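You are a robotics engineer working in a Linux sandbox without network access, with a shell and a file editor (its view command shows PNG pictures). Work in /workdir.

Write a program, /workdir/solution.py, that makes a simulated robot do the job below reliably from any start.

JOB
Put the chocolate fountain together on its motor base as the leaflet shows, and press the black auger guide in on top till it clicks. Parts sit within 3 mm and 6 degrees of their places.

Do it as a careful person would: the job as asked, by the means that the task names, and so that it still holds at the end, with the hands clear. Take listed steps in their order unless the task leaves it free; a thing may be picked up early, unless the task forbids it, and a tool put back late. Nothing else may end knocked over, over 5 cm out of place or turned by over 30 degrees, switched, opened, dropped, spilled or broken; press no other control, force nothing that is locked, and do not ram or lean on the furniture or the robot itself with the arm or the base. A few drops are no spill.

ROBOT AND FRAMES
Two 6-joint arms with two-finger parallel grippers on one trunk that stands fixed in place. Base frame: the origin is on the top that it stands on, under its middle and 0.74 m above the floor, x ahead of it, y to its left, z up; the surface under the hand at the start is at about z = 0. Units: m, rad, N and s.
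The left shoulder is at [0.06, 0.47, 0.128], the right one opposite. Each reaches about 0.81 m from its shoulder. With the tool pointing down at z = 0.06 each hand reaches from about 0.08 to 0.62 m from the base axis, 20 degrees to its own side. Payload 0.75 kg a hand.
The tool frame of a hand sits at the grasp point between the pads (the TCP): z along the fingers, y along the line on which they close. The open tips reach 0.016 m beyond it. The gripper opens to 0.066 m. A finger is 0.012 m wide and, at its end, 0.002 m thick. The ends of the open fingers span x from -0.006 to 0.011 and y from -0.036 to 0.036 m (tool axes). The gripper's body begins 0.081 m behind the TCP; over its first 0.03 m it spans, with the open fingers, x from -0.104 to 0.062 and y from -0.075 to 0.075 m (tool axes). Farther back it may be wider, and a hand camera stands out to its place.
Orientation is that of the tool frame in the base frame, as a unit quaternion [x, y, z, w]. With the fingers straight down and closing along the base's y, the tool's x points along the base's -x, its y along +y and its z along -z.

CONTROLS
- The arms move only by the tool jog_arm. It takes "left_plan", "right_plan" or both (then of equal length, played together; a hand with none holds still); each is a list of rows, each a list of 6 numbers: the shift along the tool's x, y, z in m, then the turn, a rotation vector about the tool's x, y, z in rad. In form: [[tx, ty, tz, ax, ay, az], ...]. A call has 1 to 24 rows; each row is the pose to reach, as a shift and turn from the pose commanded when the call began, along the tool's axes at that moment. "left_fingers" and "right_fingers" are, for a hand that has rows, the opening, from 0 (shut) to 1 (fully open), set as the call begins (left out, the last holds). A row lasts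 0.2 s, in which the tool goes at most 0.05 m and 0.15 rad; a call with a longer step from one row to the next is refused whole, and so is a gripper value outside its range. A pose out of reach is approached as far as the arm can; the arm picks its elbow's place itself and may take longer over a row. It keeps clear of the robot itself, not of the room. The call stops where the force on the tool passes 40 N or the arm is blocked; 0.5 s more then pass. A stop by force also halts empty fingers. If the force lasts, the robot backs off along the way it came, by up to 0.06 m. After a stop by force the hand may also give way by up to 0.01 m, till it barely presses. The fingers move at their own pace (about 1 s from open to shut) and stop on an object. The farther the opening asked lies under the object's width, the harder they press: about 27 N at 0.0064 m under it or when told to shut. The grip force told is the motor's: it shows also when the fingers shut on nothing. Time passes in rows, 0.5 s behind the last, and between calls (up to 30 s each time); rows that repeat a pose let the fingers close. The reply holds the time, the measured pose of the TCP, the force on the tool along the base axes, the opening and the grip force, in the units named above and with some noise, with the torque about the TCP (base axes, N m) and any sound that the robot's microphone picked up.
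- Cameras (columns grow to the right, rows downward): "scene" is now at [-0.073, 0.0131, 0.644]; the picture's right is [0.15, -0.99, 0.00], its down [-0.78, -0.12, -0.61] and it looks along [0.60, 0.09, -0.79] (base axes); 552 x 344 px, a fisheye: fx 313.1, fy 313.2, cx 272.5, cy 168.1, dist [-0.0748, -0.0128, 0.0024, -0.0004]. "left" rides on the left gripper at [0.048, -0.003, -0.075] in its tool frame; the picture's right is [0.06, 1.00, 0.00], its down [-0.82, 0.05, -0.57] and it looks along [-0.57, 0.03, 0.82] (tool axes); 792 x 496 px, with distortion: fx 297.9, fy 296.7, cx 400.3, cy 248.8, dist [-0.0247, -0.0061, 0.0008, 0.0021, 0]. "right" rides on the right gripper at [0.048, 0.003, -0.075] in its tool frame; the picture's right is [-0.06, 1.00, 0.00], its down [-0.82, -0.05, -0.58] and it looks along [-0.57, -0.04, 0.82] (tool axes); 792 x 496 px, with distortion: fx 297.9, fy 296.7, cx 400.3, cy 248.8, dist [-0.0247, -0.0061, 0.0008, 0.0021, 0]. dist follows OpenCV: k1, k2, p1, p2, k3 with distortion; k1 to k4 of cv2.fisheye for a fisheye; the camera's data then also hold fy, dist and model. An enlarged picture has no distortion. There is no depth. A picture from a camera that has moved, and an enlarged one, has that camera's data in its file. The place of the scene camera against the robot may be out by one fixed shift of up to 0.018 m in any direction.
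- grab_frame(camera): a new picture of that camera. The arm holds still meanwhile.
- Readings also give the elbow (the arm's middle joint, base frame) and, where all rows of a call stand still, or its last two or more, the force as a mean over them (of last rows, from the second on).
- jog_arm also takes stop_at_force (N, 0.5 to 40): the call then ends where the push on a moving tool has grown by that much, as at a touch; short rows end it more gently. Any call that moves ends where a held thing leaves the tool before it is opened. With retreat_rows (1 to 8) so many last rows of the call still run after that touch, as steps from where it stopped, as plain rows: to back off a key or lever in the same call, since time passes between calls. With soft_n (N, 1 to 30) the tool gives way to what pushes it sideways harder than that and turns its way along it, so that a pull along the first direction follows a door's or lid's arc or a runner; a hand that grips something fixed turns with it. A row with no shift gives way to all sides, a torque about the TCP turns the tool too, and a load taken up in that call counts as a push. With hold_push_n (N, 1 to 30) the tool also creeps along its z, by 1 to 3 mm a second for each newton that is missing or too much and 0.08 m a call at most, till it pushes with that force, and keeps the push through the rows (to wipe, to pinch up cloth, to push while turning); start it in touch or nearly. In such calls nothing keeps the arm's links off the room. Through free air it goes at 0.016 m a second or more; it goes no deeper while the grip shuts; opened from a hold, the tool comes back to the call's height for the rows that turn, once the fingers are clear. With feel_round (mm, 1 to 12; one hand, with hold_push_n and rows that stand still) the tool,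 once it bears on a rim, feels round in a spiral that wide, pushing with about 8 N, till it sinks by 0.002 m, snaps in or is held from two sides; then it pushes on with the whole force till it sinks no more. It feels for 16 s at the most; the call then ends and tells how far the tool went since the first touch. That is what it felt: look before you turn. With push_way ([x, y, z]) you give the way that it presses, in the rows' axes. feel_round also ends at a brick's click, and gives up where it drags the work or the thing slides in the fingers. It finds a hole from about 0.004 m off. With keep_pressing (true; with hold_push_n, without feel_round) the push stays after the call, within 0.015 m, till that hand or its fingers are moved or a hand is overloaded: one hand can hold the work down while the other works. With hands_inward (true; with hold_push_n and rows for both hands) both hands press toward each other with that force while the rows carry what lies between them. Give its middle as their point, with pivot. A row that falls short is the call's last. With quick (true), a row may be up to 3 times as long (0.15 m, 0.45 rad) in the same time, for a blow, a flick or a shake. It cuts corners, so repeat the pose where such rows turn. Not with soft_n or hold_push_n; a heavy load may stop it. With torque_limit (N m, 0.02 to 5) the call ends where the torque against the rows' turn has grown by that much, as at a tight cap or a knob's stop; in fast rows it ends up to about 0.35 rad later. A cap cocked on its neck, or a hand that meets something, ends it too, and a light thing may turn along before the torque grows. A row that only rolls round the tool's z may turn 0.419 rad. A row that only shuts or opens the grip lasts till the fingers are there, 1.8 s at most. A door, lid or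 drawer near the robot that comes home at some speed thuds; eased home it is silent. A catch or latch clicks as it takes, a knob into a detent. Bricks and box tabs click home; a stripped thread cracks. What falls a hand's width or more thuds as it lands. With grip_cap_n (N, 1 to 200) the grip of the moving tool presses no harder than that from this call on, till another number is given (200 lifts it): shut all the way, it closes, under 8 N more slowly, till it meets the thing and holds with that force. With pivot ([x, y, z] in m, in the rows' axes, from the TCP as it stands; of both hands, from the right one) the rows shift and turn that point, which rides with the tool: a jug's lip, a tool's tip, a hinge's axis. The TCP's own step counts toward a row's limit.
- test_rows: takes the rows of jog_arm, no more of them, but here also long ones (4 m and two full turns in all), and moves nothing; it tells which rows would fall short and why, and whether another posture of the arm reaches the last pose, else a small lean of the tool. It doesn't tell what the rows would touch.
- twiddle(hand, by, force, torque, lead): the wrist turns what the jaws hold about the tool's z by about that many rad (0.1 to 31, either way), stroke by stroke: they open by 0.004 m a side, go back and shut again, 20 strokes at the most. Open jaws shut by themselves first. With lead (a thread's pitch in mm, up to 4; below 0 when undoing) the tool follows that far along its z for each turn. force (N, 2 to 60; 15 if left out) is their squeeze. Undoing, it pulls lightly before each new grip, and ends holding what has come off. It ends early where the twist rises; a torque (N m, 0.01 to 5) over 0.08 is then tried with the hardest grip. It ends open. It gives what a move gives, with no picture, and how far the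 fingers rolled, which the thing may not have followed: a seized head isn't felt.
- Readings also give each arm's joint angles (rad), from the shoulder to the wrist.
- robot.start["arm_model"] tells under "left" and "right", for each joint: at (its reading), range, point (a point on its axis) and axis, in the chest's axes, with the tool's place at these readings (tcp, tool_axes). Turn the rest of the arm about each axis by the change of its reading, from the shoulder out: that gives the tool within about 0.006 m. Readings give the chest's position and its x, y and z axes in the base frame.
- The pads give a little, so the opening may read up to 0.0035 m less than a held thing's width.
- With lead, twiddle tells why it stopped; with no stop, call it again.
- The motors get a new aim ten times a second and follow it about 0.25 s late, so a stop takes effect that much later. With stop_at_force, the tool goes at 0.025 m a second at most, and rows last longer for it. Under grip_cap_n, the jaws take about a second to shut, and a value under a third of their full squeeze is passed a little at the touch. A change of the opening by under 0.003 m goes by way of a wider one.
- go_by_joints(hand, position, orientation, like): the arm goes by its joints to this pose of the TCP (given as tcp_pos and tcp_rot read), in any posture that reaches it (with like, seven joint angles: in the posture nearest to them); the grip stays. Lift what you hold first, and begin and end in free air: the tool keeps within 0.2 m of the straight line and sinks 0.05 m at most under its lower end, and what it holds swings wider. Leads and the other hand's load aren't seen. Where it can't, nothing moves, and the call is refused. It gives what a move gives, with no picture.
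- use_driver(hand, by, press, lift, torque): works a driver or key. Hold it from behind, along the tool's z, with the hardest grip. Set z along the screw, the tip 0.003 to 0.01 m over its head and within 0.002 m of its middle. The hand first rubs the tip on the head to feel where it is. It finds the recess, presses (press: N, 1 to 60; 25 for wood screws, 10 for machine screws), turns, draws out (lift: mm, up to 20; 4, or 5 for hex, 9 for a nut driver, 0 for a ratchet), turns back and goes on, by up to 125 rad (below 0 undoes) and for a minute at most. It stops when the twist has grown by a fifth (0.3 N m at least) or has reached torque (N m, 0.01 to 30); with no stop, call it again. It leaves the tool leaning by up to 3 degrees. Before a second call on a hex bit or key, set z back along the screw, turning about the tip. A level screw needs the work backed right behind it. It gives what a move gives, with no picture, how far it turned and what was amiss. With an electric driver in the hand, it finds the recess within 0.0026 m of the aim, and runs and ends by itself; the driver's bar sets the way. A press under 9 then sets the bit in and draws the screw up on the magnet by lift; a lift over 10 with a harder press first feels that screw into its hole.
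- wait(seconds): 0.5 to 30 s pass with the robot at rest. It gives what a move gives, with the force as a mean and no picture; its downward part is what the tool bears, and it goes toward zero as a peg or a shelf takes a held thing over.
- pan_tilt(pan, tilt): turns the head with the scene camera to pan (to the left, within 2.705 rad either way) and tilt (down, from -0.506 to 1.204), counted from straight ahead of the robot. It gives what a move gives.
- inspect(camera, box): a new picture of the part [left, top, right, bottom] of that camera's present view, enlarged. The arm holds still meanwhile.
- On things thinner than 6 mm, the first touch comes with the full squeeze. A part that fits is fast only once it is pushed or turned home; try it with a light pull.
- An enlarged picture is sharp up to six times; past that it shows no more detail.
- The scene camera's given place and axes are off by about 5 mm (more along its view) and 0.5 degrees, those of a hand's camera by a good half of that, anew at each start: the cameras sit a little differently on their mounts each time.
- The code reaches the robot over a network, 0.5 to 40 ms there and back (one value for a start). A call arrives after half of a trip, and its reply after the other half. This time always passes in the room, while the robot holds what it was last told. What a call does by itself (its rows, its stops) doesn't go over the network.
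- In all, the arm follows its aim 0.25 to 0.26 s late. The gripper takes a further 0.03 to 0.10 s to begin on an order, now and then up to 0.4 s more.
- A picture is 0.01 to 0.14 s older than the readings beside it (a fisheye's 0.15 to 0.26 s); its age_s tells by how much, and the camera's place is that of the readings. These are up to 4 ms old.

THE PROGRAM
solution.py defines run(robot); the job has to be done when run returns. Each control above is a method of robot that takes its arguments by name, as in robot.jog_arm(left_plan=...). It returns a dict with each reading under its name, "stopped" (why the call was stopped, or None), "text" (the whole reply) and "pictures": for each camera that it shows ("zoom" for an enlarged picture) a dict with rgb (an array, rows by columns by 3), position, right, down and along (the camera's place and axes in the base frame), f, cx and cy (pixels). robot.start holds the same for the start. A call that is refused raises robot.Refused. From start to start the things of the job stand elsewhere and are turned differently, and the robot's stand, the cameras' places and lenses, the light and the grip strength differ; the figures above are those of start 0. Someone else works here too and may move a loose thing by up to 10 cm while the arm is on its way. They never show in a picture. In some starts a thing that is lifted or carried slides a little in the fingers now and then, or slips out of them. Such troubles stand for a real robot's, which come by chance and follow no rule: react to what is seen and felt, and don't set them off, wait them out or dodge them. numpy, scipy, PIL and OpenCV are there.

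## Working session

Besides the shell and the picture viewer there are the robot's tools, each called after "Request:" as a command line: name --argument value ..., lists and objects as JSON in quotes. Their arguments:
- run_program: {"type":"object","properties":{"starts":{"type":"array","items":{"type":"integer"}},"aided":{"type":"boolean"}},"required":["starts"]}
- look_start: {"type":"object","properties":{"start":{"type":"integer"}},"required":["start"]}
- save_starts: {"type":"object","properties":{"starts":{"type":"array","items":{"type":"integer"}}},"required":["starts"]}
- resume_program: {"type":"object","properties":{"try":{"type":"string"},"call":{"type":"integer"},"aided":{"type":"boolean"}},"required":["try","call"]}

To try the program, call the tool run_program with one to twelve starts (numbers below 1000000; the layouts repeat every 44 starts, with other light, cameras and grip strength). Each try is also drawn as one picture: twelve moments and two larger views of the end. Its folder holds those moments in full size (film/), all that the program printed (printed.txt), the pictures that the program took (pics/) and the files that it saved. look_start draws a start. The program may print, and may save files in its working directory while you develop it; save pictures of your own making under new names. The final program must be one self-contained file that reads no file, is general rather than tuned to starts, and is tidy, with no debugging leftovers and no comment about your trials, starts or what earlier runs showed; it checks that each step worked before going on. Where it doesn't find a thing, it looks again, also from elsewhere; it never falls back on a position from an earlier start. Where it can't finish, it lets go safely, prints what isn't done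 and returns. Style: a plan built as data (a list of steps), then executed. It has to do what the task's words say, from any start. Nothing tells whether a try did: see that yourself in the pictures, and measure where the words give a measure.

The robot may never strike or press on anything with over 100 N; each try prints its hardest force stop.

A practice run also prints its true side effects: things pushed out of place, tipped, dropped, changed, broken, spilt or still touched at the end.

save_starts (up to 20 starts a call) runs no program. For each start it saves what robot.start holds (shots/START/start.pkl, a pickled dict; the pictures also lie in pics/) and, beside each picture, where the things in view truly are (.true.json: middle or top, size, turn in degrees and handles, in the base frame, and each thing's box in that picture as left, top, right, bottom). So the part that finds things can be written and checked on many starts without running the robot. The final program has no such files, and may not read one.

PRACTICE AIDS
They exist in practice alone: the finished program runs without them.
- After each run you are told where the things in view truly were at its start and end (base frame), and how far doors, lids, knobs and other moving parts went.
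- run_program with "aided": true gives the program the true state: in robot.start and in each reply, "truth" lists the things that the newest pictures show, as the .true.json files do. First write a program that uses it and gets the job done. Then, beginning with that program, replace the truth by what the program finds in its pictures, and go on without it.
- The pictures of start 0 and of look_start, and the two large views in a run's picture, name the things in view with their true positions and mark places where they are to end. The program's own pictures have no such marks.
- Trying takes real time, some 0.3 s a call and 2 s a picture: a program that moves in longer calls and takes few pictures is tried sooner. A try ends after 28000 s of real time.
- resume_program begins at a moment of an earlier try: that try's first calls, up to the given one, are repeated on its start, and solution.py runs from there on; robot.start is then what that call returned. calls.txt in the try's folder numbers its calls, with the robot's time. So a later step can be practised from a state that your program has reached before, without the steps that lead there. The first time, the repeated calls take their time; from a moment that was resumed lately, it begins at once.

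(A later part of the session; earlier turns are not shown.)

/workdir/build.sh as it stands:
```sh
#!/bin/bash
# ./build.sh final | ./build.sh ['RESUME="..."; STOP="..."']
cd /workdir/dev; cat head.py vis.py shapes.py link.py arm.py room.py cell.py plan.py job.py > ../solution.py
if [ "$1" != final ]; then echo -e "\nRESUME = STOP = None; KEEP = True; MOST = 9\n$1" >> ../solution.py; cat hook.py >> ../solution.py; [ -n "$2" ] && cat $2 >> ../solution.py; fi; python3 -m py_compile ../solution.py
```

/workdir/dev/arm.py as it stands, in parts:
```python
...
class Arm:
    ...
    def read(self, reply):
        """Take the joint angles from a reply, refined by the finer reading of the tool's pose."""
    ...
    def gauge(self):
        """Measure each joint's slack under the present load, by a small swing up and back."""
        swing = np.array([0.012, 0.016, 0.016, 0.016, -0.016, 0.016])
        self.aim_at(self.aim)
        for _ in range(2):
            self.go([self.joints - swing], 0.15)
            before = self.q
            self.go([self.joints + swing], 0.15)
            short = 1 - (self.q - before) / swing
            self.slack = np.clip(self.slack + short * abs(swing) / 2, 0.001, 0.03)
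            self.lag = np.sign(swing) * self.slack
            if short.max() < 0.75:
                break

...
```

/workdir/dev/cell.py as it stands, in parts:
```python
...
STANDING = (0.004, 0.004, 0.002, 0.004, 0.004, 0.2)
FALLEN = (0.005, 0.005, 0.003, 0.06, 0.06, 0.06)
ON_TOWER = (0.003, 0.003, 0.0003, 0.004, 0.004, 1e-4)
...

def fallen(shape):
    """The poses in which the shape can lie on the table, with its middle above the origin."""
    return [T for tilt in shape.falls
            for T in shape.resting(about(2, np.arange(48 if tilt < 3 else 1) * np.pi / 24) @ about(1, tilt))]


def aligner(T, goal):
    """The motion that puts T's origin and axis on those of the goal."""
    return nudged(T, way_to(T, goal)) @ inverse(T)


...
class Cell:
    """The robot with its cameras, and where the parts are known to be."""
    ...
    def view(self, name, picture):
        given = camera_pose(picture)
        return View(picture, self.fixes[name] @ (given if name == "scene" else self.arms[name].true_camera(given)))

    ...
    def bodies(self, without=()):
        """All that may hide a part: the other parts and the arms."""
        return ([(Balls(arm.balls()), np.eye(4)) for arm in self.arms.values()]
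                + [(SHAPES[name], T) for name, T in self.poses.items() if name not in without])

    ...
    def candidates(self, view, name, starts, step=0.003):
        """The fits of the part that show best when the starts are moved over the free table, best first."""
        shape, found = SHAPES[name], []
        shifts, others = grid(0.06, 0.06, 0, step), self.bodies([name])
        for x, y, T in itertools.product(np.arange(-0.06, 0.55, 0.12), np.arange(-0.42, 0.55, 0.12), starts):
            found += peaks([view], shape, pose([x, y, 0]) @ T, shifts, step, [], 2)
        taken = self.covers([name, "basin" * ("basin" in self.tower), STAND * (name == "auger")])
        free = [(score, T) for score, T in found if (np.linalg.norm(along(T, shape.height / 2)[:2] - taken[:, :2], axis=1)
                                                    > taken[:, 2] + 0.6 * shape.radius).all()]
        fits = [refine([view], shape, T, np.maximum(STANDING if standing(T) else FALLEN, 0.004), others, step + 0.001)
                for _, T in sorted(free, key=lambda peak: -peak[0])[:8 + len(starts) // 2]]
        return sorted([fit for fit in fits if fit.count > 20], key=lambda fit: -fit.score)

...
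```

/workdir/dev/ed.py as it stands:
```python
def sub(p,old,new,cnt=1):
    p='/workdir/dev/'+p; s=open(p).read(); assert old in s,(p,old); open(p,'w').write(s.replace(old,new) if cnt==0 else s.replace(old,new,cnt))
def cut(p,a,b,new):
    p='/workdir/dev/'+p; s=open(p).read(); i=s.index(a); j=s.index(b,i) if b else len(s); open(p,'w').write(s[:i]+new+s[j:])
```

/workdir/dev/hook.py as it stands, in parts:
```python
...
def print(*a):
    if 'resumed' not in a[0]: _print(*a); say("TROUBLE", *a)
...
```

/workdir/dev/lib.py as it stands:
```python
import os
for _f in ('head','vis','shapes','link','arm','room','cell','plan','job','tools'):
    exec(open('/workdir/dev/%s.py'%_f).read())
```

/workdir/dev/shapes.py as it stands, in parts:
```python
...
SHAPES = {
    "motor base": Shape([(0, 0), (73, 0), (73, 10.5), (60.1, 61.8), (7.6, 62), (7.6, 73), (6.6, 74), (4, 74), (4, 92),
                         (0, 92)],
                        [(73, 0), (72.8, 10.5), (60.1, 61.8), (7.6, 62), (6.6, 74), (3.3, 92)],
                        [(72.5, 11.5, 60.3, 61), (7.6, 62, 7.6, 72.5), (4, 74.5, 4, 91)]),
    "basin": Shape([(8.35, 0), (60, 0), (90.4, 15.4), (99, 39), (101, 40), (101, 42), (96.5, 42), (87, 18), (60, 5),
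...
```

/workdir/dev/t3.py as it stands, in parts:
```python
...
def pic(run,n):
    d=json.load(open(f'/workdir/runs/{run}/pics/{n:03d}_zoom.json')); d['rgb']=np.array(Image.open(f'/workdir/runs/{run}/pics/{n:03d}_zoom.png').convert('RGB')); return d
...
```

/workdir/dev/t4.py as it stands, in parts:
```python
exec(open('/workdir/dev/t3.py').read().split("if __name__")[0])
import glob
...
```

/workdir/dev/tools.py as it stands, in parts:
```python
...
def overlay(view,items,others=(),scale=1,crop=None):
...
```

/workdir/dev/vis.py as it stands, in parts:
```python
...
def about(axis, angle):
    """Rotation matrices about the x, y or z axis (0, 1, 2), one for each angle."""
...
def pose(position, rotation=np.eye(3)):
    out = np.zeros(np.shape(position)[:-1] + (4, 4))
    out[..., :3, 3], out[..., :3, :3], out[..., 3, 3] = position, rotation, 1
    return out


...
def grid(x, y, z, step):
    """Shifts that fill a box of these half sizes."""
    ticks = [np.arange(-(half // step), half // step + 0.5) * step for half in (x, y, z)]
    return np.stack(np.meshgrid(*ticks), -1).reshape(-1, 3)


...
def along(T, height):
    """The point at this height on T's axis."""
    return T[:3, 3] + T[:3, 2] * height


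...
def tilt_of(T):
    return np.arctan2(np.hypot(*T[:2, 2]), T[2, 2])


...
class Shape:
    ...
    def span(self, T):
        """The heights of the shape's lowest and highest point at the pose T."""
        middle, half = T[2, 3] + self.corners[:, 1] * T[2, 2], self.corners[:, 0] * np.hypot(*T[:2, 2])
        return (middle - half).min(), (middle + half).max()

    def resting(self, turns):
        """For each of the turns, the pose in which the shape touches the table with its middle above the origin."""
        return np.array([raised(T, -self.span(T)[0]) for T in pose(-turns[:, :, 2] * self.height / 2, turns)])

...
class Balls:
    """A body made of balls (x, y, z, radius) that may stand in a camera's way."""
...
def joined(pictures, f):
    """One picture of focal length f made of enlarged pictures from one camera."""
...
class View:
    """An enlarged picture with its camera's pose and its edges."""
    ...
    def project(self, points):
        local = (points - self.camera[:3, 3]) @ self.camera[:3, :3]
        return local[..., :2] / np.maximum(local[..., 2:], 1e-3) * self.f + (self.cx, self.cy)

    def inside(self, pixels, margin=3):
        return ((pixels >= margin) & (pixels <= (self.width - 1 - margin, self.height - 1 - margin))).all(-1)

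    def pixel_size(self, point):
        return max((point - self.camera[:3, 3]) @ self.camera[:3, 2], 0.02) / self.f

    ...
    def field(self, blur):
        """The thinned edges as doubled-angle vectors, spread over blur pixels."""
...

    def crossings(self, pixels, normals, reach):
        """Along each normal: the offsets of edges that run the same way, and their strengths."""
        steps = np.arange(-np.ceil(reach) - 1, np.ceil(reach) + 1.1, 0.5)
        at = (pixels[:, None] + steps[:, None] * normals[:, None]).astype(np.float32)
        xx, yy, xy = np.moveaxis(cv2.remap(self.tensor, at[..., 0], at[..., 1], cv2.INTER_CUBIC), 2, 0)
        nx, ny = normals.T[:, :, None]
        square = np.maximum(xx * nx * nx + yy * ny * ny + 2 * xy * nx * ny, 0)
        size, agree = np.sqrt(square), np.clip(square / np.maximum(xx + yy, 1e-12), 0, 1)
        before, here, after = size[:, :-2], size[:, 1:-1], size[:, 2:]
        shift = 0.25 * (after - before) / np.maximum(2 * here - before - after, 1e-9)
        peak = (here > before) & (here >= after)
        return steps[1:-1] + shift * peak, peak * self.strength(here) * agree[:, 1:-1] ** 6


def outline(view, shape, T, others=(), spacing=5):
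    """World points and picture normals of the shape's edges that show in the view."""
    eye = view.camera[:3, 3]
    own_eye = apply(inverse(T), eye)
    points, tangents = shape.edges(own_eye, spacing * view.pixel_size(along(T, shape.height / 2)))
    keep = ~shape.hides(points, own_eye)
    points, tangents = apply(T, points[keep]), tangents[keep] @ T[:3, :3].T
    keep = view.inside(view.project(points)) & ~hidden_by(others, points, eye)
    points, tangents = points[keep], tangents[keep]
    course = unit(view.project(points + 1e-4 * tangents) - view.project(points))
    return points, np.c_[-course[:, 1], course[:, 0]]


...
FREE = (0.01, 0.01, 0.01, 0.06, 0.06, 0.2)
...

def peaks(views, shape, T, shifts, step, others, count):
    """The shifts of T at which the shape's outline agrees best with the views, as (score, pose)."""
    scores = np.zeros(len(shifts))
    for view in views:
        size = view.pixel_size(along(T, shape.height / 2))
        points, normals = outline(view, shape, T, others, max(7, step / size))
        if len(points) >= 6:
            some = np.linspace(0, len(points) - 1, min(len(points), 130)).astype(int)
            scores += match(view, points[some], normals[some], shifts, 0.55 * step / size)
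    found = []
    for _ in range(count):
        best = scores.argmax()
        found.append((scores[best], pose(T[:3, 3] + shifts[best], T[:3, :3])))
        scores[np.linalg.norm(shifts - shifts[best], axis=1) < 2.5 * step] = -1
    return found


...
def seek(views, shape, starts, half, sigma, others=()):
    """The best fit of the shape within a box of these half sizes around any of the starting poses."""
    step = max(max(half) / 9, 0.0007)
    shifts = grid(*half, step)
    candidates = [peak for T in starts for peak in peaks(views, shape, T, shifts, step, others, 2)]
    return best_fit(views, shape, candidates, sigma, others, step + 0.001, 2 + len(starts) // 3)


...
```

```bash
cd /workdir; awk '/MOVED DROP/,0' runs/029_start0/dbg.txt | grep -vE "aim_at|land miss|tilt 180" | cut -c1-210 | head -70
```

```text
c95 MOVED DROP ('auger', 'lift', 1) [164 277 197] tilt 1
c97 TROUBLE Trouble: dropped.
c97 ===== again state_97 real 190s cpu 13s {'left': '[8 1 10 -28 -23 8]', 'right': '[10 -4 3 -27 -13 53]'}
c99   right rise_ miss [2.1 0.0 -5.9 -0.1 -4.8] F [-1.9 -13.6 -2.5] gap [0.0]
c101   right travel_ miss [1.1 2.6 -7.7 7.6 25.3] F [4.7 2.0 3.3] gap [0.0]
c102   fingers right 0.066 gap [66.0]
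c103 #46 follow_tower Stack score 0.65 n794 moved [0.1 0.1 0.3 1.1 -1.0]
c104 #47 confirm small tier score 0.95 n345 moved [0.3 -0.0 -1.6 -0.7 2.7] at [167 -164 15] tilt 0
c105 #48 confirm column score 0.80 n791 moved [-0.1 -0.0 0.9 2.5 2.4] at [141 96 75] tilt 0
c106 #49 confirm large tier score 0.76 n357 moved [-0.2 0.1 -3.3 0.1 2.7] at [414 -186 13] tilt 0
c108 #50 confirm crown score 0.83 n409 moved [0.0 0.0 -1.3 0.6 2.4] at [226 -35 9] tilt 0
c109 #52 confirm auger stand score 0.79 n147 moved [1.0 -1.4 -1.0 -0.4 -0.1] at [164 278 5] tilt 0
c110 #53 confirm medium tier score 0.84 n333 moved [0.0 0.0 -3.2 0.2 2.8] at [432 -3 13] tilt 0
c111 #54 confirm auger score 0.11 n341 moved [-4.2 -9.3 0.2 -0.3 0.4] at [160 268 84] tilt 0
c118 #55 confirm auger score 0.12 n340 moved [2.0 -3.6 -0.1 0.3 0.0] at [166 274 83] tilt 0
c118 #56 candidates auger 49 9s 0.37[-58 558]90 0.34[-57 559]90 0.33[-61 550]90 0.23[-32 555]90 true [0.182, 0.25, 0.064]
c120 #57 train_on_tower Stack score 0.71 n711 moved [0.2 -0.5 -0.1 0.6 -1.1]
c121 #58 train_on_tower Stack score 0.69 n793 moved [-0.1 0.2 0.2 0.2 1.3]
c126 #59 confirm auger score 0.09 n409 moved [-0.3 3.3 0.2 -0.4 0.6] at [164 281 83] tilt 0
c126 #60 candidates auger 49 7s 0.42[321 408]90 0.30[326 -333]0 0.29[326 -237]0 0.22[298 408]90 true [0.182, 0.25, 0.064]
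c127   right travel_ miss [-1.7 -0.9 2.4 0.8 -11.4] F [-0.7 0.4 0.1] gap [66.0]
c129 #61 train_on_tower Stack score 0.62 n738 moved [1.9 1.1 3.6 8.0 1.5]
c130 #62 train_on_tower Stack score 0.56 n849 moved [-0.2 4.9 -1.6 3.0 -1.2]
c135 #63 confirm auger score 0.12 n396 moved [4.1 3.1 0.3 -0.1 -0.7] at [168 281 83] tilt 0
c135 #64 candidates auger 49 7s 0.35[416 -416]89 0.27[424 -418]89 0.20[386 -399]90 0.19[483 -415]90 true [0.182, 0.25, 0.064]
c136   right travel_ miss [0.6 0.3 -3.5 2.9 3.6] F [1.4 0.3 0.1] gap [66.0]
c137   left travel_ miss [-4.7 1.9 6.2 -9.6 -8.7] F [-4.9 3.6 -2.9] gap [66.0]
c139 #65 train_on_tower Stack score 0.73 n560 moved [1.4 -1.2 0.2 -4.7 6.6]
c140 #66 train_on_tower Stack score 0.75 n615 moved [0.6 0.6 0.5 5.2 -3.8]
c145 #67 confirm auger score 0.11 n430 moved [0.9 -4.1 0.6 0.5 -0.8] at [165 274 84] tilt 0
c145 #68 candidates auger 49 7s 0.26[592 273]89 0.19[543 282]88 0.19[547 280]90 0.18[538 282]90 true [0.182, 0.25, 0.064]
c146   left travel_ miss [3.5 3.5 -3.1 -2.3 10.7] F [4.7 -0.6 3.1] gap [66.0]
c147   right travel_ miss [1.8 -1.2 7.6 3.0 -14.5] F [-5.7 -4.2 -3.0] gap [66.0]
c149 #69 train_on_tower Stack score 0.60 n725 moved [3.6 -5.4 1.0 -5.9 -2.9]
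c150 #70 train_on_tower Stack score 0.56 n848 moved [-0.1 -0.7 0.3 -1.3 0.0]
c155 #71 confirm auger score 0.16 n286 moved [2.4 5.1 -0.1 -0.1 0.1] at [166 283 83] tilt 0
c155 #72 candidates auger 49 8s 0.35[594 81]89 0.28[213 -399]90 0.27[148 -423]90 0.26[222 -396]90 true [0.182, 0.25, 0.064]
c156   right travel_ miss [1.5 1.0 -6.7 5.0 13.0] F [4.8 1.9 3.2] gap [66.0]
c157   left travel_ miss [-3.7 -1.3 2.5 -14.5 -10.8] F [-0.8 3.6 -3.3] gap [66.0]
c159 #73 train_on_tower Stack score 0.71 n509 moved [-0.1 -1.8 0.4 -2.5 -1.9]
c160 #74 train_on_tower Stack score 0.71 n584 moved [-0.7 0.4 0.4 3.9 4.8]
c165 #75 candidates auger 49 7s 0.46[328 423]91 0.45[262 388]91 0.44[300 408]90 0.44[267 390]90 true [0.182, 0.25, 0.064]
c166   left travel_ miss [1.7 1.3 -0.0 -3.4 3.5] F [4.6 -0.2 3.5] gap [66.0]
c167   right travel_ miss [0.9 -1.1 6.7 21.6 -16.0] F [-0.6 -4.2 -2.8] gap [66.0]
c169 #76 train_on_tower Stack score 0.61 n721 moved [-1.5 -1.5 -1.0 -4.5 0.0]
c170 #77 train_on_tower Stack score 0.58 n841 moved [-0.4 -0.7 0.5 -1.6 0.5]
c175 #78 confirm auger score 0.12 n202 moved [2.2 4.0 0.0 0.1 -0.1] at [166 282 83] tilt 0
c175 #79 candidates auger 49 7s 0.30[441 -417]90 0.24[381 -397]90 0.23[397 -397]90 0.21[408 -408]91 true [0.182, 0.25, 0.064]
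c176   right travel_ miss [1.0 2.1 -4.2 9.2 13.3] F [4.8 -0.2 3.1] gap [66.0]
c176 TROUBLE Trouble: the auger isn't to be seen.
c176 ===== again state_176 real 388s cpu 78s {'left': '[7 -1 14 -25 -27 9]', 'right': '[10 4 -2 -27 -19 51]'}
c178 #80 follow_tower Stack score 0.65 n794 moved [-0.1 -0.0 0.3 1.0 -0.6]
c179 #81 confirm small tier score 0.95 n345 moved [-0.0 0.0 -1.6 -0.7 2.7] at [167 -164 15] tilt 0
c180 #82 confirm column score 0.80 n791 moved [0.0 0.0 0.9 2.5 2.3] at [141 96 75] tilt 0
c181 #83 confirm large tier score 0.76 n357 moved [0.1 -0.1 -3.5 0.0 2.6] at [415 -186 13] tilt 0
c183 #84 confirm crown score 0.83 n408 moved [0.0 -0.0 -1.3 0.6 2.3] at [226 -35 9] tilt 0
c184 #86 confirm auger stand score 0.78 n147 moved [0.0 0.0 -1.0 -0.4 -0.1] at [164 278 5] tilt 0
c185 #87 confirm medium tier score 0.83 n333 moved [-0.1 -0.0 -3.1 0.3 2.8] at [432 -3 13] tilt 0
c187 #88 train_on_tower Stack score 0.70 n710 moved [-0.8 2.0 -1.2 6.1 -1.0]
c188 #89 train_on_tower Stack score 0.69 n794 moved [0.1 -0.8 -0.2 -3.1 0.3]
c191 #90 see_on_tower auger score 0.12 n701 moved [2.9 2.3 22.1 119.3 39.5] SEAT [2.9 2.3 22.1 119.3 39.5] ERR [118.7 -105.2 102.5] tilt 49 A [0.8 0.3 -1.4] [0.0 0.1 -0.1]
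c198 #91 confirm auger score 0.11 n342 moved [2.1 -3.7 -0.3 0.8 -0.4] at [166 274 83] tilt 0
c198 #92 candidates auger 49 7s 0.39[-58 558]89 0.39[-60 552]90 0.30[-62 537]89 0.29[-58 558]90 true [0.182, 0.25, 0.064]
c200 #93 train_on_tower Stack score 0.70 n710 moved [-0.2 -0.2 -0.4 0.1 -0.8]
c201 #94 train_on_tower Stack score 0.69 n792 moved [0.0 0.0 0.1 -0.6 0.3]
c206 #95 confirm auger score 0.08 n414 moved [-2.9 0.6 -0.1 -0.6 0.5] at [161 279 83] tilt 0
c206 #96 candidates auger 49 6s 0.21[586 380]93 0.21[586 382]92 0.20[518 400]91 0.18[569 385]89 true [0.182, 0.25, 0.064]
c207   right travel_ miss [-3.2 -1.0 3.8 -1.7 -12.9] F [-1.2 -0.1 -0.7] gap [66.0]
c209 #97 train_on_tower Stack score 0.61 n738 moved [5.1 1.5 3.1 8.4 -1.5]
c210 #98 train_on_tower Stack score 0.56 n849 moved [-0.2 4.8 -1.6 2.7 -1.5]
```

```bash
cd /workdir; ls runs/029_start0/dbg/056* runs/029_start0/dbg/060*; python3 - <<'EOF'
import cv2
a=cv2.imread('/workdir/runs/029_start0/dbg/056_0.jpg'); b=cv2.imread('/workdir/runs/029_start0/dbg/060_0.jpg'); print(a.shape,b.shape)
cv2.imwrite('/workdir/v/a.png',cv2.resize(a,None,fx=0.8,fy=0.8,interpolation=cv2.INTER_AREA))
EOF
```

```text
runs/029_start0/dbg/056.pkl
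runs/029_start0/dbg/056_0.jpg
runs/029_start0/dbg/060.pkl
runs/029_start0/dbg/060_0.jpg
(1061, 1431, 3) (1153, 1783, 3)
```

View /workdir/v/a.png

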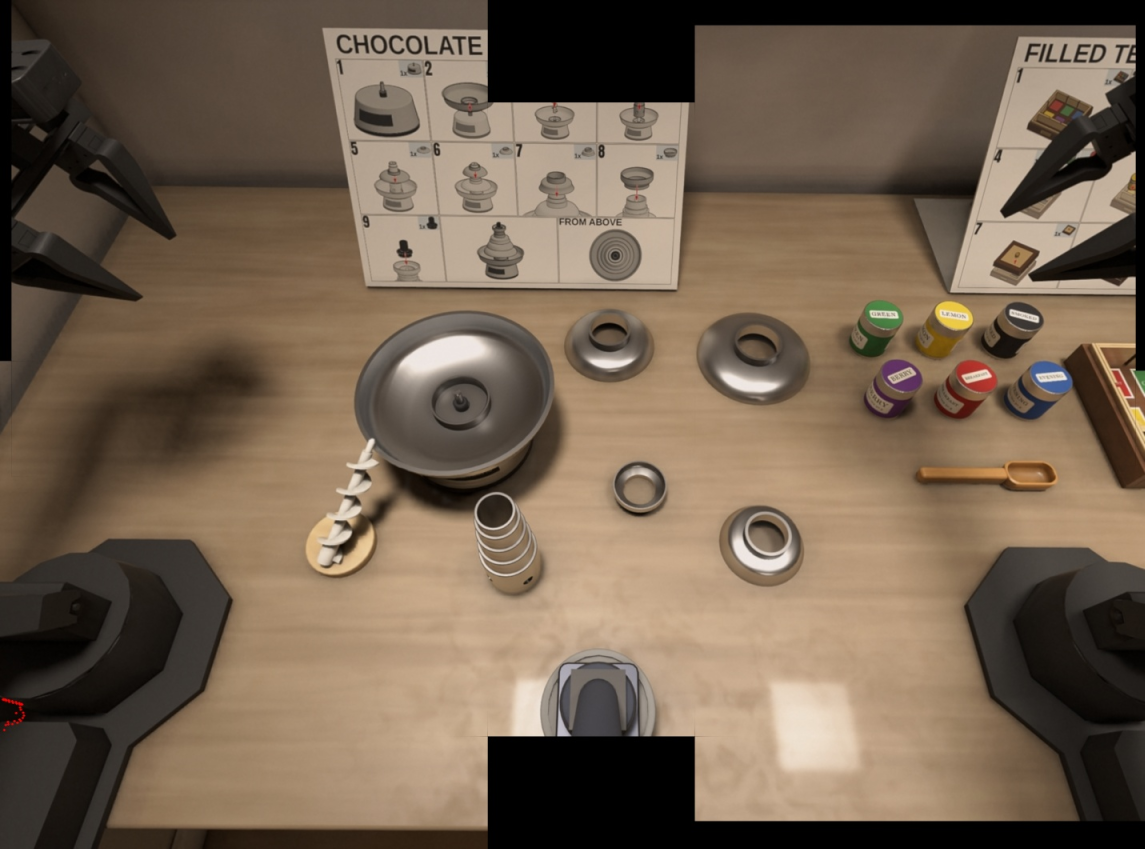

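```bash
cd /workdir/dev; cat data.py; cat > t6.py <<'EOF'
exec(open('/workdir/dev/lib.py').read())
import time
def load(run,n):
    d=pickle.load(open('/workdir/runs/%s/dbg/%03d.pkl'%(run,n),'rb')); png,f,cx,cy,cam=d['pics'][0]
    v=View(dict(rgb=cv2.imdecode(png,1),f=f,cx=cx,cy=cy),cam)
    c=Cell.__new__(Cell); c.poses=dict(d['poses']); c.tower=d['tower']; oth=[(SHAPES[o] if isinstance(o,str) else Balls(o),T) for o,T in d['others']]; c.bodies=lambda w=():oth
    return d,v,c
def show(fits,h): return ' '.join('%.2f%s%.0f'%(f.score,np.round(along(f.pose,h/2)*1e3).astype(int),np.degrees(tilt_of(f.pose))) for f in fits[:6])
if __name__=='__main__':
  for n in map(int,sys.argv[2:]):
    d,v,c=load(sys.argv[1],n); sh=SHAPES[d['name']]; t=time.time()
    starts=[T for tilt in np.arange(0.45,1.8,0.16) for T in sh.resting(about(2,np.arange(48)*np.pi/24)@about(1,tilt))]
    fits=c.candidates(v,d['name'],starts); print(n,'%.0fs'%(time.time()-t),show(fits,sh.height),flush=True)
EOF
sed -i 's/\[:8 + len(starts) \/\/ 2\]\]/[:min(8 + len(starts) \/\/ 2, 40)]]/' cell.py; (OMP_NUM_THREADS=1 python3 t6.py 029_start0 56 64 &  OMP_NUM_THREADS=1 python3 t6.py 029_start0 60 68; wait)
```

```text
exec(open('/workdir/dev/lib.py').read()); exec(open('/workdir/dev/tune.py').read())
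def load(f):
    d=pickle.load(open(f,'rb'))
    d['views']=[View(dict(rgb=cv2.imdecode(p,1),f=f_,cx=cx,cy=cy),cam) for p,f_,cx,cy,cam in d['pics']]
    d['others']=[(SHAPES[o] if isinstance(o,str) else Balls(o),T) for o,T in d['others']]
    d['file']=f; return d
def samples(name,runs,who=None):
    out=[]
    for r in runs:
        for f in sorted(glob.glob(f'/workdir/runs/{r}*/dbg/*.pkl')):
            d=pickle.load(open(f,'rb'))
            if d['name']==name and (who is None or d['who'] in who): out.append(load(f))
    return out
def singles(S): return [[[v],d['pose'],d['others']] for d in S for v in d['views']]
60 55s 0.37[482 420  41]63 0.26[592 378  26]81 0.23[561 389  24]98 0.18[554 392  24]81 0.14[307 408  14]90 0.12[223 404  43]63
56 65s 0.67[531  -9  56]44 0.58[529 -16  57]44 0.55[528  -3  57]44 0.51[548 -15  50]53 0.49[549  -9  50]54 0.49[528 -18  57]44
68 50s 0.46[495 310  24]81 0.20[141 417  43]62 0.18[530 287  24]81 0.18[503 306  25]81 0.18[519 291  34]72 0.17[156 408  49]54
64 52s 0.37[ 362 -409   50]54 0.25[ 367 -405   33]72 0.21[ 406 -408   24]81 0.21[ 378 -389   56]43 0.17[ 414 -401   24]81 0.16[ 364 -399   50]54
```

```bash
cd /workdir/dev; cat > t7.py <<'EOF'
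src=open('/workdir/dev/t6.py').read(); exec(src[:src.index("if __name__")])
ims=[]
for n in (56,60,64,68):
    d,v,c=load('029_start0',n); sh=SHAPES['auger']; best=None
    Rs=[about(2,h)@about(1,t)@about(2,s) for h in np.radians([-55,-48,-41,-34]) for t in (0.8,0.9) for s in sh.spins[::2]]
    starts=[pose(np.array((0.185,0.256,0.064))-r[:,2]*0.071,r) for r in Rs]
    fit=seek([v],sh,starts,(0.015,)*3,FREE,c.bodies()); T=fit.pose
    print(n,show([fit],sh.height),fit.count,'head %.0f'%np.degrees(np.arctan2(T[1,2],T[0,2])),'low %.3f'%sh.span(T)[0], 'peak %.2f'%peaks([v],sh,T,grid(0.006,0.006,0,0.003),0.003,[],1)[0][0],'px %.2f'%(1e3*v.pixel_size(T[:3,3])))
    if fit.count: ims.append(cv2.resize(overlay(v,[(sh,T)],c.bodies(),2,1.5),(400,400)))
cv2.imwrite('/workdir/v/a.png',np.hstack(ims))
EOF
python3 t7.py
```

```text
56 0.47[182 254  70]49 226 head -33 low 0.016 peak 0.43 px 0.80
60 0.56[185 256  63]49 321 head -34 low 0.009 peak 0.58 px 0.51
64 0.45[186 244  68]49 114 head -34 low 0.015 peak 0.23 px 1.43
68 0.55[185 257  63]49 290 head -34 low 0.009 peak 0.60 px 0.49
```

View /workdir/v/a.png

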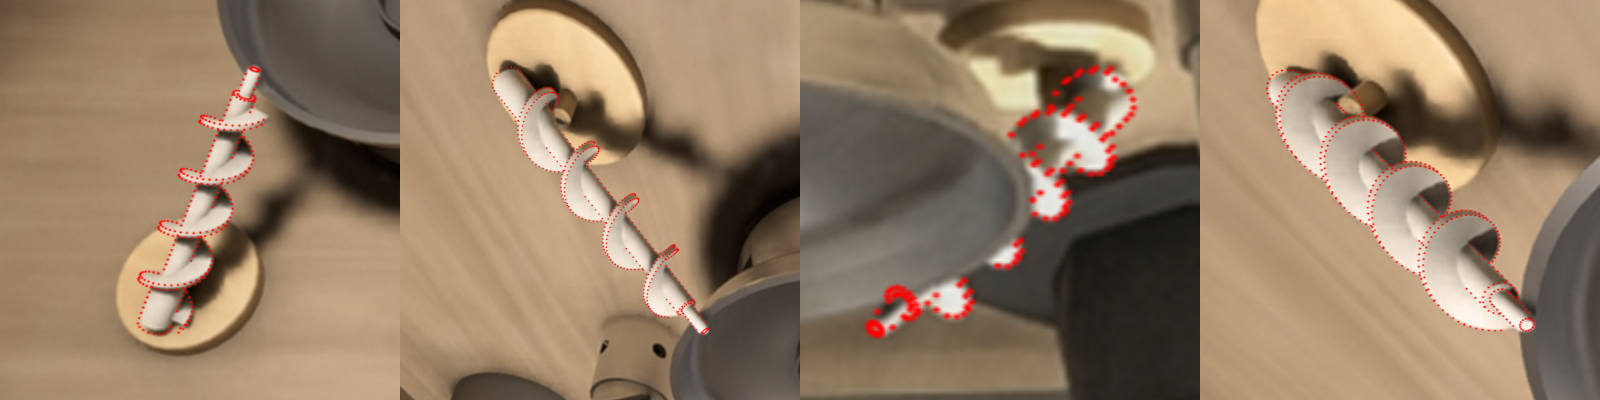

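```bash
cd /workdir/dev; cat t3.py; ls ../runs/029_start0/pics | head -12; cat ../runs/028*/dbg.txt ../runs/029*/dbg.txt | grep " confirm " | grep -v "tilt 180" | sed 's/.*confirm \(.*\) score \([0-9.]*\).*/\1:\2/' | sort | awk -F: '{if($2>0.3 && !($1 in m)) m[$1]=$2} END{for(k in m) print k,m[k]}';  cat ../runs/028*/dbg.txt | grep " confirm " | grep "tilt 180" | sed 's/.*confirm \(.*\) score \([0-9.]*\).*/\1:\2/' | sort | awk -F: '{m[$1]=$2} END{for(k in m) print "flipped max",k,m[k]}'; grep -h "candidates" ../runs/028*/dbg.txt | grep -E "guide|crown|column" | cut -c1-130
```

```text
exec(open('/workdir/dev/lib.py').read())
import json,sys
from PIL import Image
def pic(run,n):
    d=json.load(open(f'/workdir/runs/{run}/pics/{n:03d}_zoom.json')); d['rgb']=np.array(Image.open(f'/workdir/runs/{run}/pics/{n:03d}_zoom.png').convert('RGB')); return d
if __name__=='__main__':
    run='024_start11'
    print({k:v for k,v in pic(run,11).items() if k!='rgb'})
    P=joined([pic(run,n) for n in range(11,17)],800)
    Image.fromarray(np.uint8(P['rgb'])).save('/workdir/v/a.png'); print(P['rgb'].shape)
000_left.json
000_left.png
000_right.json
000_right.png
000_scene.json
000_scene.png
008_zoom.json
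008_zoom.png
009_zoom.json
009_zoom.png
010_zoom.json
010_zoom.png
crown 0.73
column 0.67
small tier 0.88
medium tier 0.78
auger 0.33
large tier 0.66
auger stand 0.78
auger guide 0.68
flipped max crown 0.42
flipped max auger guide 0.53
c21 #15 candidates crown 1 0s 0.72[221 10]0 0.54[216 11]0 0.48[527 -81]0 0.46[531 -71]0 true [0.213, 0.017, 0.011]
c22 #18 candidates column 1 0s 0.63[71 298]0 0.32[66 283]0 0.23[4 -13]0 0.19[318 -406]0 true [0.062, 0.303, 0.074]
c23 #20 candidates auger guide 1 0s 0.71[141 158]0 0.51[528 -75]0 0.45[520 -75]0 0.40[558 83]0 true [0.133, 0.163, 0.017]
c20 #15 candidates crown 1 0s 0.73[198 32]0 0.56[193 32]0 0.47[576 -122]0 0.47[573 -132]0 true [0.197, 0.036, 0.011]
c21 #18 candidates column 1 0s 0.69[232 176]0 0.36[250 185]0 0.35[219 167]0 0.28[352 -446]0 true [0.231, 0.181, 0.074]
c22 #20 candidates auger guide 1 0s 0.75[130 125]0 0.49[570 -127]0 0.39[558 -123]0 0.34[336 -433]0 true [0.129, 0.129, 0.017]
c20 #15 candidates crown 1 0s 0.77[158 35]0 0.57[155 34]0 0.48[567 -64]0 0.45[570 -53]0 true [0.161, 0.025, 0.011]
c21 #18 candidates column 1 0s 0.77[89 165]0 0.43[80 156]0 0.24[-34 510]0 0.22[72 508]0 true [0.089, 0.154, 0.074]
c22 #20 candidates auger guide 1 0s 0.70[301 -15]0 0.50[564 -60]0 0.37[552 -57]0 0.35[596 100]0 true [0.304, -0.024, 0.017]
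c20 #15 candidates crown 1 0s 0.59[438 107]0 0.46[581 -22]0 0.45[582 -11]0 0.43[430 105]0 true [0.433, 0.107, 0.011]
c21 #18 candidates column 1 0s 0.69[107 267]0 0.40[97 255]0 0.23[7 -7]0 0.22[5 8]0 true [0.1, 0.267, 0.074]
c22 #20 candidates auger guide 1 0s 0.69[363 81]0 0.69[361 81]0 0.47[579 -18]0 0.47[571 -15]0 true [0.357, 0.081, 0.017]
c20 #15 candidates crown 1 0s 0.66[418 199]0 0.50[576 -25]0 0.45[411 196]0 0.44[578 -14]0 true [0.415, 0.204, 0.011]
c21 #18 candidates column 1 0s 0.69[265 195]0 0.36[249 184]0 0.32[236 178]0 0.18[-7 -2]0 true [0.261, 0.198, 0.074]
c22 #20 candidates auger guide 1 0s 0.70[384 93]0 0.50[567 -21]0 0.48[576 -21]0 0.31[340 -332]0 true [0.382, 0.097, 0.017]
c20 #15 candidates crown 1 0s 0.65[250 -154]0 0.49[527 -119]0 0.46[531 -108]0 0.44[523 -119]0 true [0.243, -0.16, 0.011]
c21 #18 candidates column 1 0s 0.79[134 -46]0 0.46[122 -45]0 0.35[116 -42]0 0.26[109 -42]0 true [0.125, -0.051, 0.074]
c22 #20 candidates auger guide 1 0s 0.72[156 81]0 0.47[525 -113]0 0.43[516 -111]0 0.36[557 44]0 true [0.15, 0.075, 0.017]
c20 #15 candidates crown 1 0s 0.80[117 -163]0 0.79[118 -164]0 0.47[569 -130]0 0.45[579 -127]0 true [0.119, -0.161, 0.011]
c21 #18 candidates column 1 0s 0.80[83 100]0 0.49[73 95]0 0.27[350 -444]0 0.20[-6 4]0 true [0.083, 0.102, 0.074]
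c22 #20 candidates auger guide 1 0s 0.73[447 7]0 0.47[569 -126]0 0.47[561 -122]0 0.39[598 33]0 true [0.45, 0.011, 0.017]
c20 #15 candidates crown 1 0s 0.77[117 -54]0 0.77[117 -54]0 0.57[113 -54]0 0.47[578 -112]0 true [0.111, -0.065, 0.011]
c21 #18 candidates column 1 0s 0.75[199 -15]0 0.45[187 -15]0 0.24[3 18]0 0.21[2 1]0 true [0.193, -0.026, 0.074]
c22 #20 candidates auger guide 1 0s 0.71[286 -77]0 0.50[576 -106]0 0.39[564 -105]0 0.34[351 -421]0 true [0.28, -0.088, 0.017]
```

```bash
cd /workdir/dev; cat > /tmp/e.py <<'EOF'
exec(open('ed.py').read())
sub('vis.py','''    def crossings(self''','''    def forget(self, earlier):
        """Leave the edges out of later searches that an earlier view from the same place shows too."""
        self.field(1)
        old = (self.fields[0] * earlier.field(1)).sum(axis=2, keepdims=True)
        self.fields = {0: self.fields[0] * (old < 0.15)}

    def crossings(self''')
sub('vis.py','''    def inside(self, pixels, margin=3):''','''    def inside(self, pixels, margin):''')
sub('vis.py','''def outline(view, shape, T, others=(), spacing=5):
    """World points and picture normals of the shape's edges that show in the view."""''','''def outline(view, shape, T, others=(), spacing=5, margin=3):
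    """World points and picture normals of the shape's edges that show, so many pixels within the view."""''')
sub('vis.py','view.inside(view.project(points))','view.inside(view.project(points), margin)')
sub('vis.py','def peaks(views, shape, T, shifts, step, others, count):','def peaks(views, shape, T, shifts, step, others, margin=3):')
sub('vis.py','"""The shifts of T at which','"""The two shifts of T at which')
sub('vis.py','others, max(7, step / size))','others, max(7, step / size), margin)')
sub('vis.py','''    for _ in range(count):
        best = scores.argmax()''','''    for _ in range(2):
        best = scores.argmax()''')
sub('vis.py','peaks(views, shape, T, shifts, step, others, 2)','peaks(views, shape, T, shifts, step, others)')
sub('cell.py','shifts, step, [], 2)','shifts, step, [], -300)')
sub('cell.py','FALLEN = (0.005, 0.005, 0.003,','FALLEN = (0.008, 0.008, 0.006,')
cut('cell.py','def fallen(shape):','def aligner','''def fallen(shape):
    """The poses in which the shape can lie on the table or, if it is long, lean on something."""
    tilts = [*shape.falls, *np.arange(0.5, 1.5, 0.17)[:6 * (shape.height > 0.1)]]
    return [T for tilt in tilts
            for T in shape.resting(about(2, np.arange(48 if tilt < 3 else 1) * np.pi / 24) @ about(1, tilt))]


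''')
EOF
python3 /tmp/e.py; cat > t7.py <<'EOF'
src=open('/workdir/dev/t6.py').read(); exec(src[:src.index("if __name__")]); src=open('/workdir/dev/t3.py').read(); exec(src[src.index("import json"):src.index("if __name__")])
for n in map(int,sys.argv[1:]):
    d,v,c=load('029_start0',n); sh=SHAPES['auger']; t=time.time()
    if n==56:
        old=View(joined([pic('029_start0',k) for k in range(11,17)],800),v.camera); v.forget(old); cv2.imwrite('/workdir/v/a.png',np.uint8(255-255*np.linalg.norm(v.field(1),axis=2)))
    print(n,show(c.candidates(v,'auger',fallen(sh)),sh.height),'%.0fs'%(time.time()-t),flush=True)
EOF
(OMP_NUM_THREADS=1 python3 t7.py 56 64 &  OMP_NUM_THREADS=1 python3 t7.py 60 68; wait)
```

```text
60 0.53[188 251  65]49 0.38[397 234  60]40 0.37[537 153  52]50 0.36[550 129  47]57 0.36[394 234  61]39 0.36[-53 363  66]28 47s
56 0.39[195 259  55]50 0.38[209 253  65]31 0.37[132 267  67]28 0.35[184 255  66]30 0.32[197 262  49]57 0.32[328 410  60]42 50s
68 0.50[187 254  65]49 0.50[543 -19  47]57 0.49[532   2  54]49 0.41[526  12  59]38 0.40[523  20  60]39 0.40[557 -37  37]67 39s
64 0.37[ 445 -337   62]37 0.34[ 354 -338   68]29 0.33[ 170 -226   55]47 0.32[ 172 -223   60]38 0.29[229 -80  46]59 0.29[ 431 -332   65]36 41s
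```

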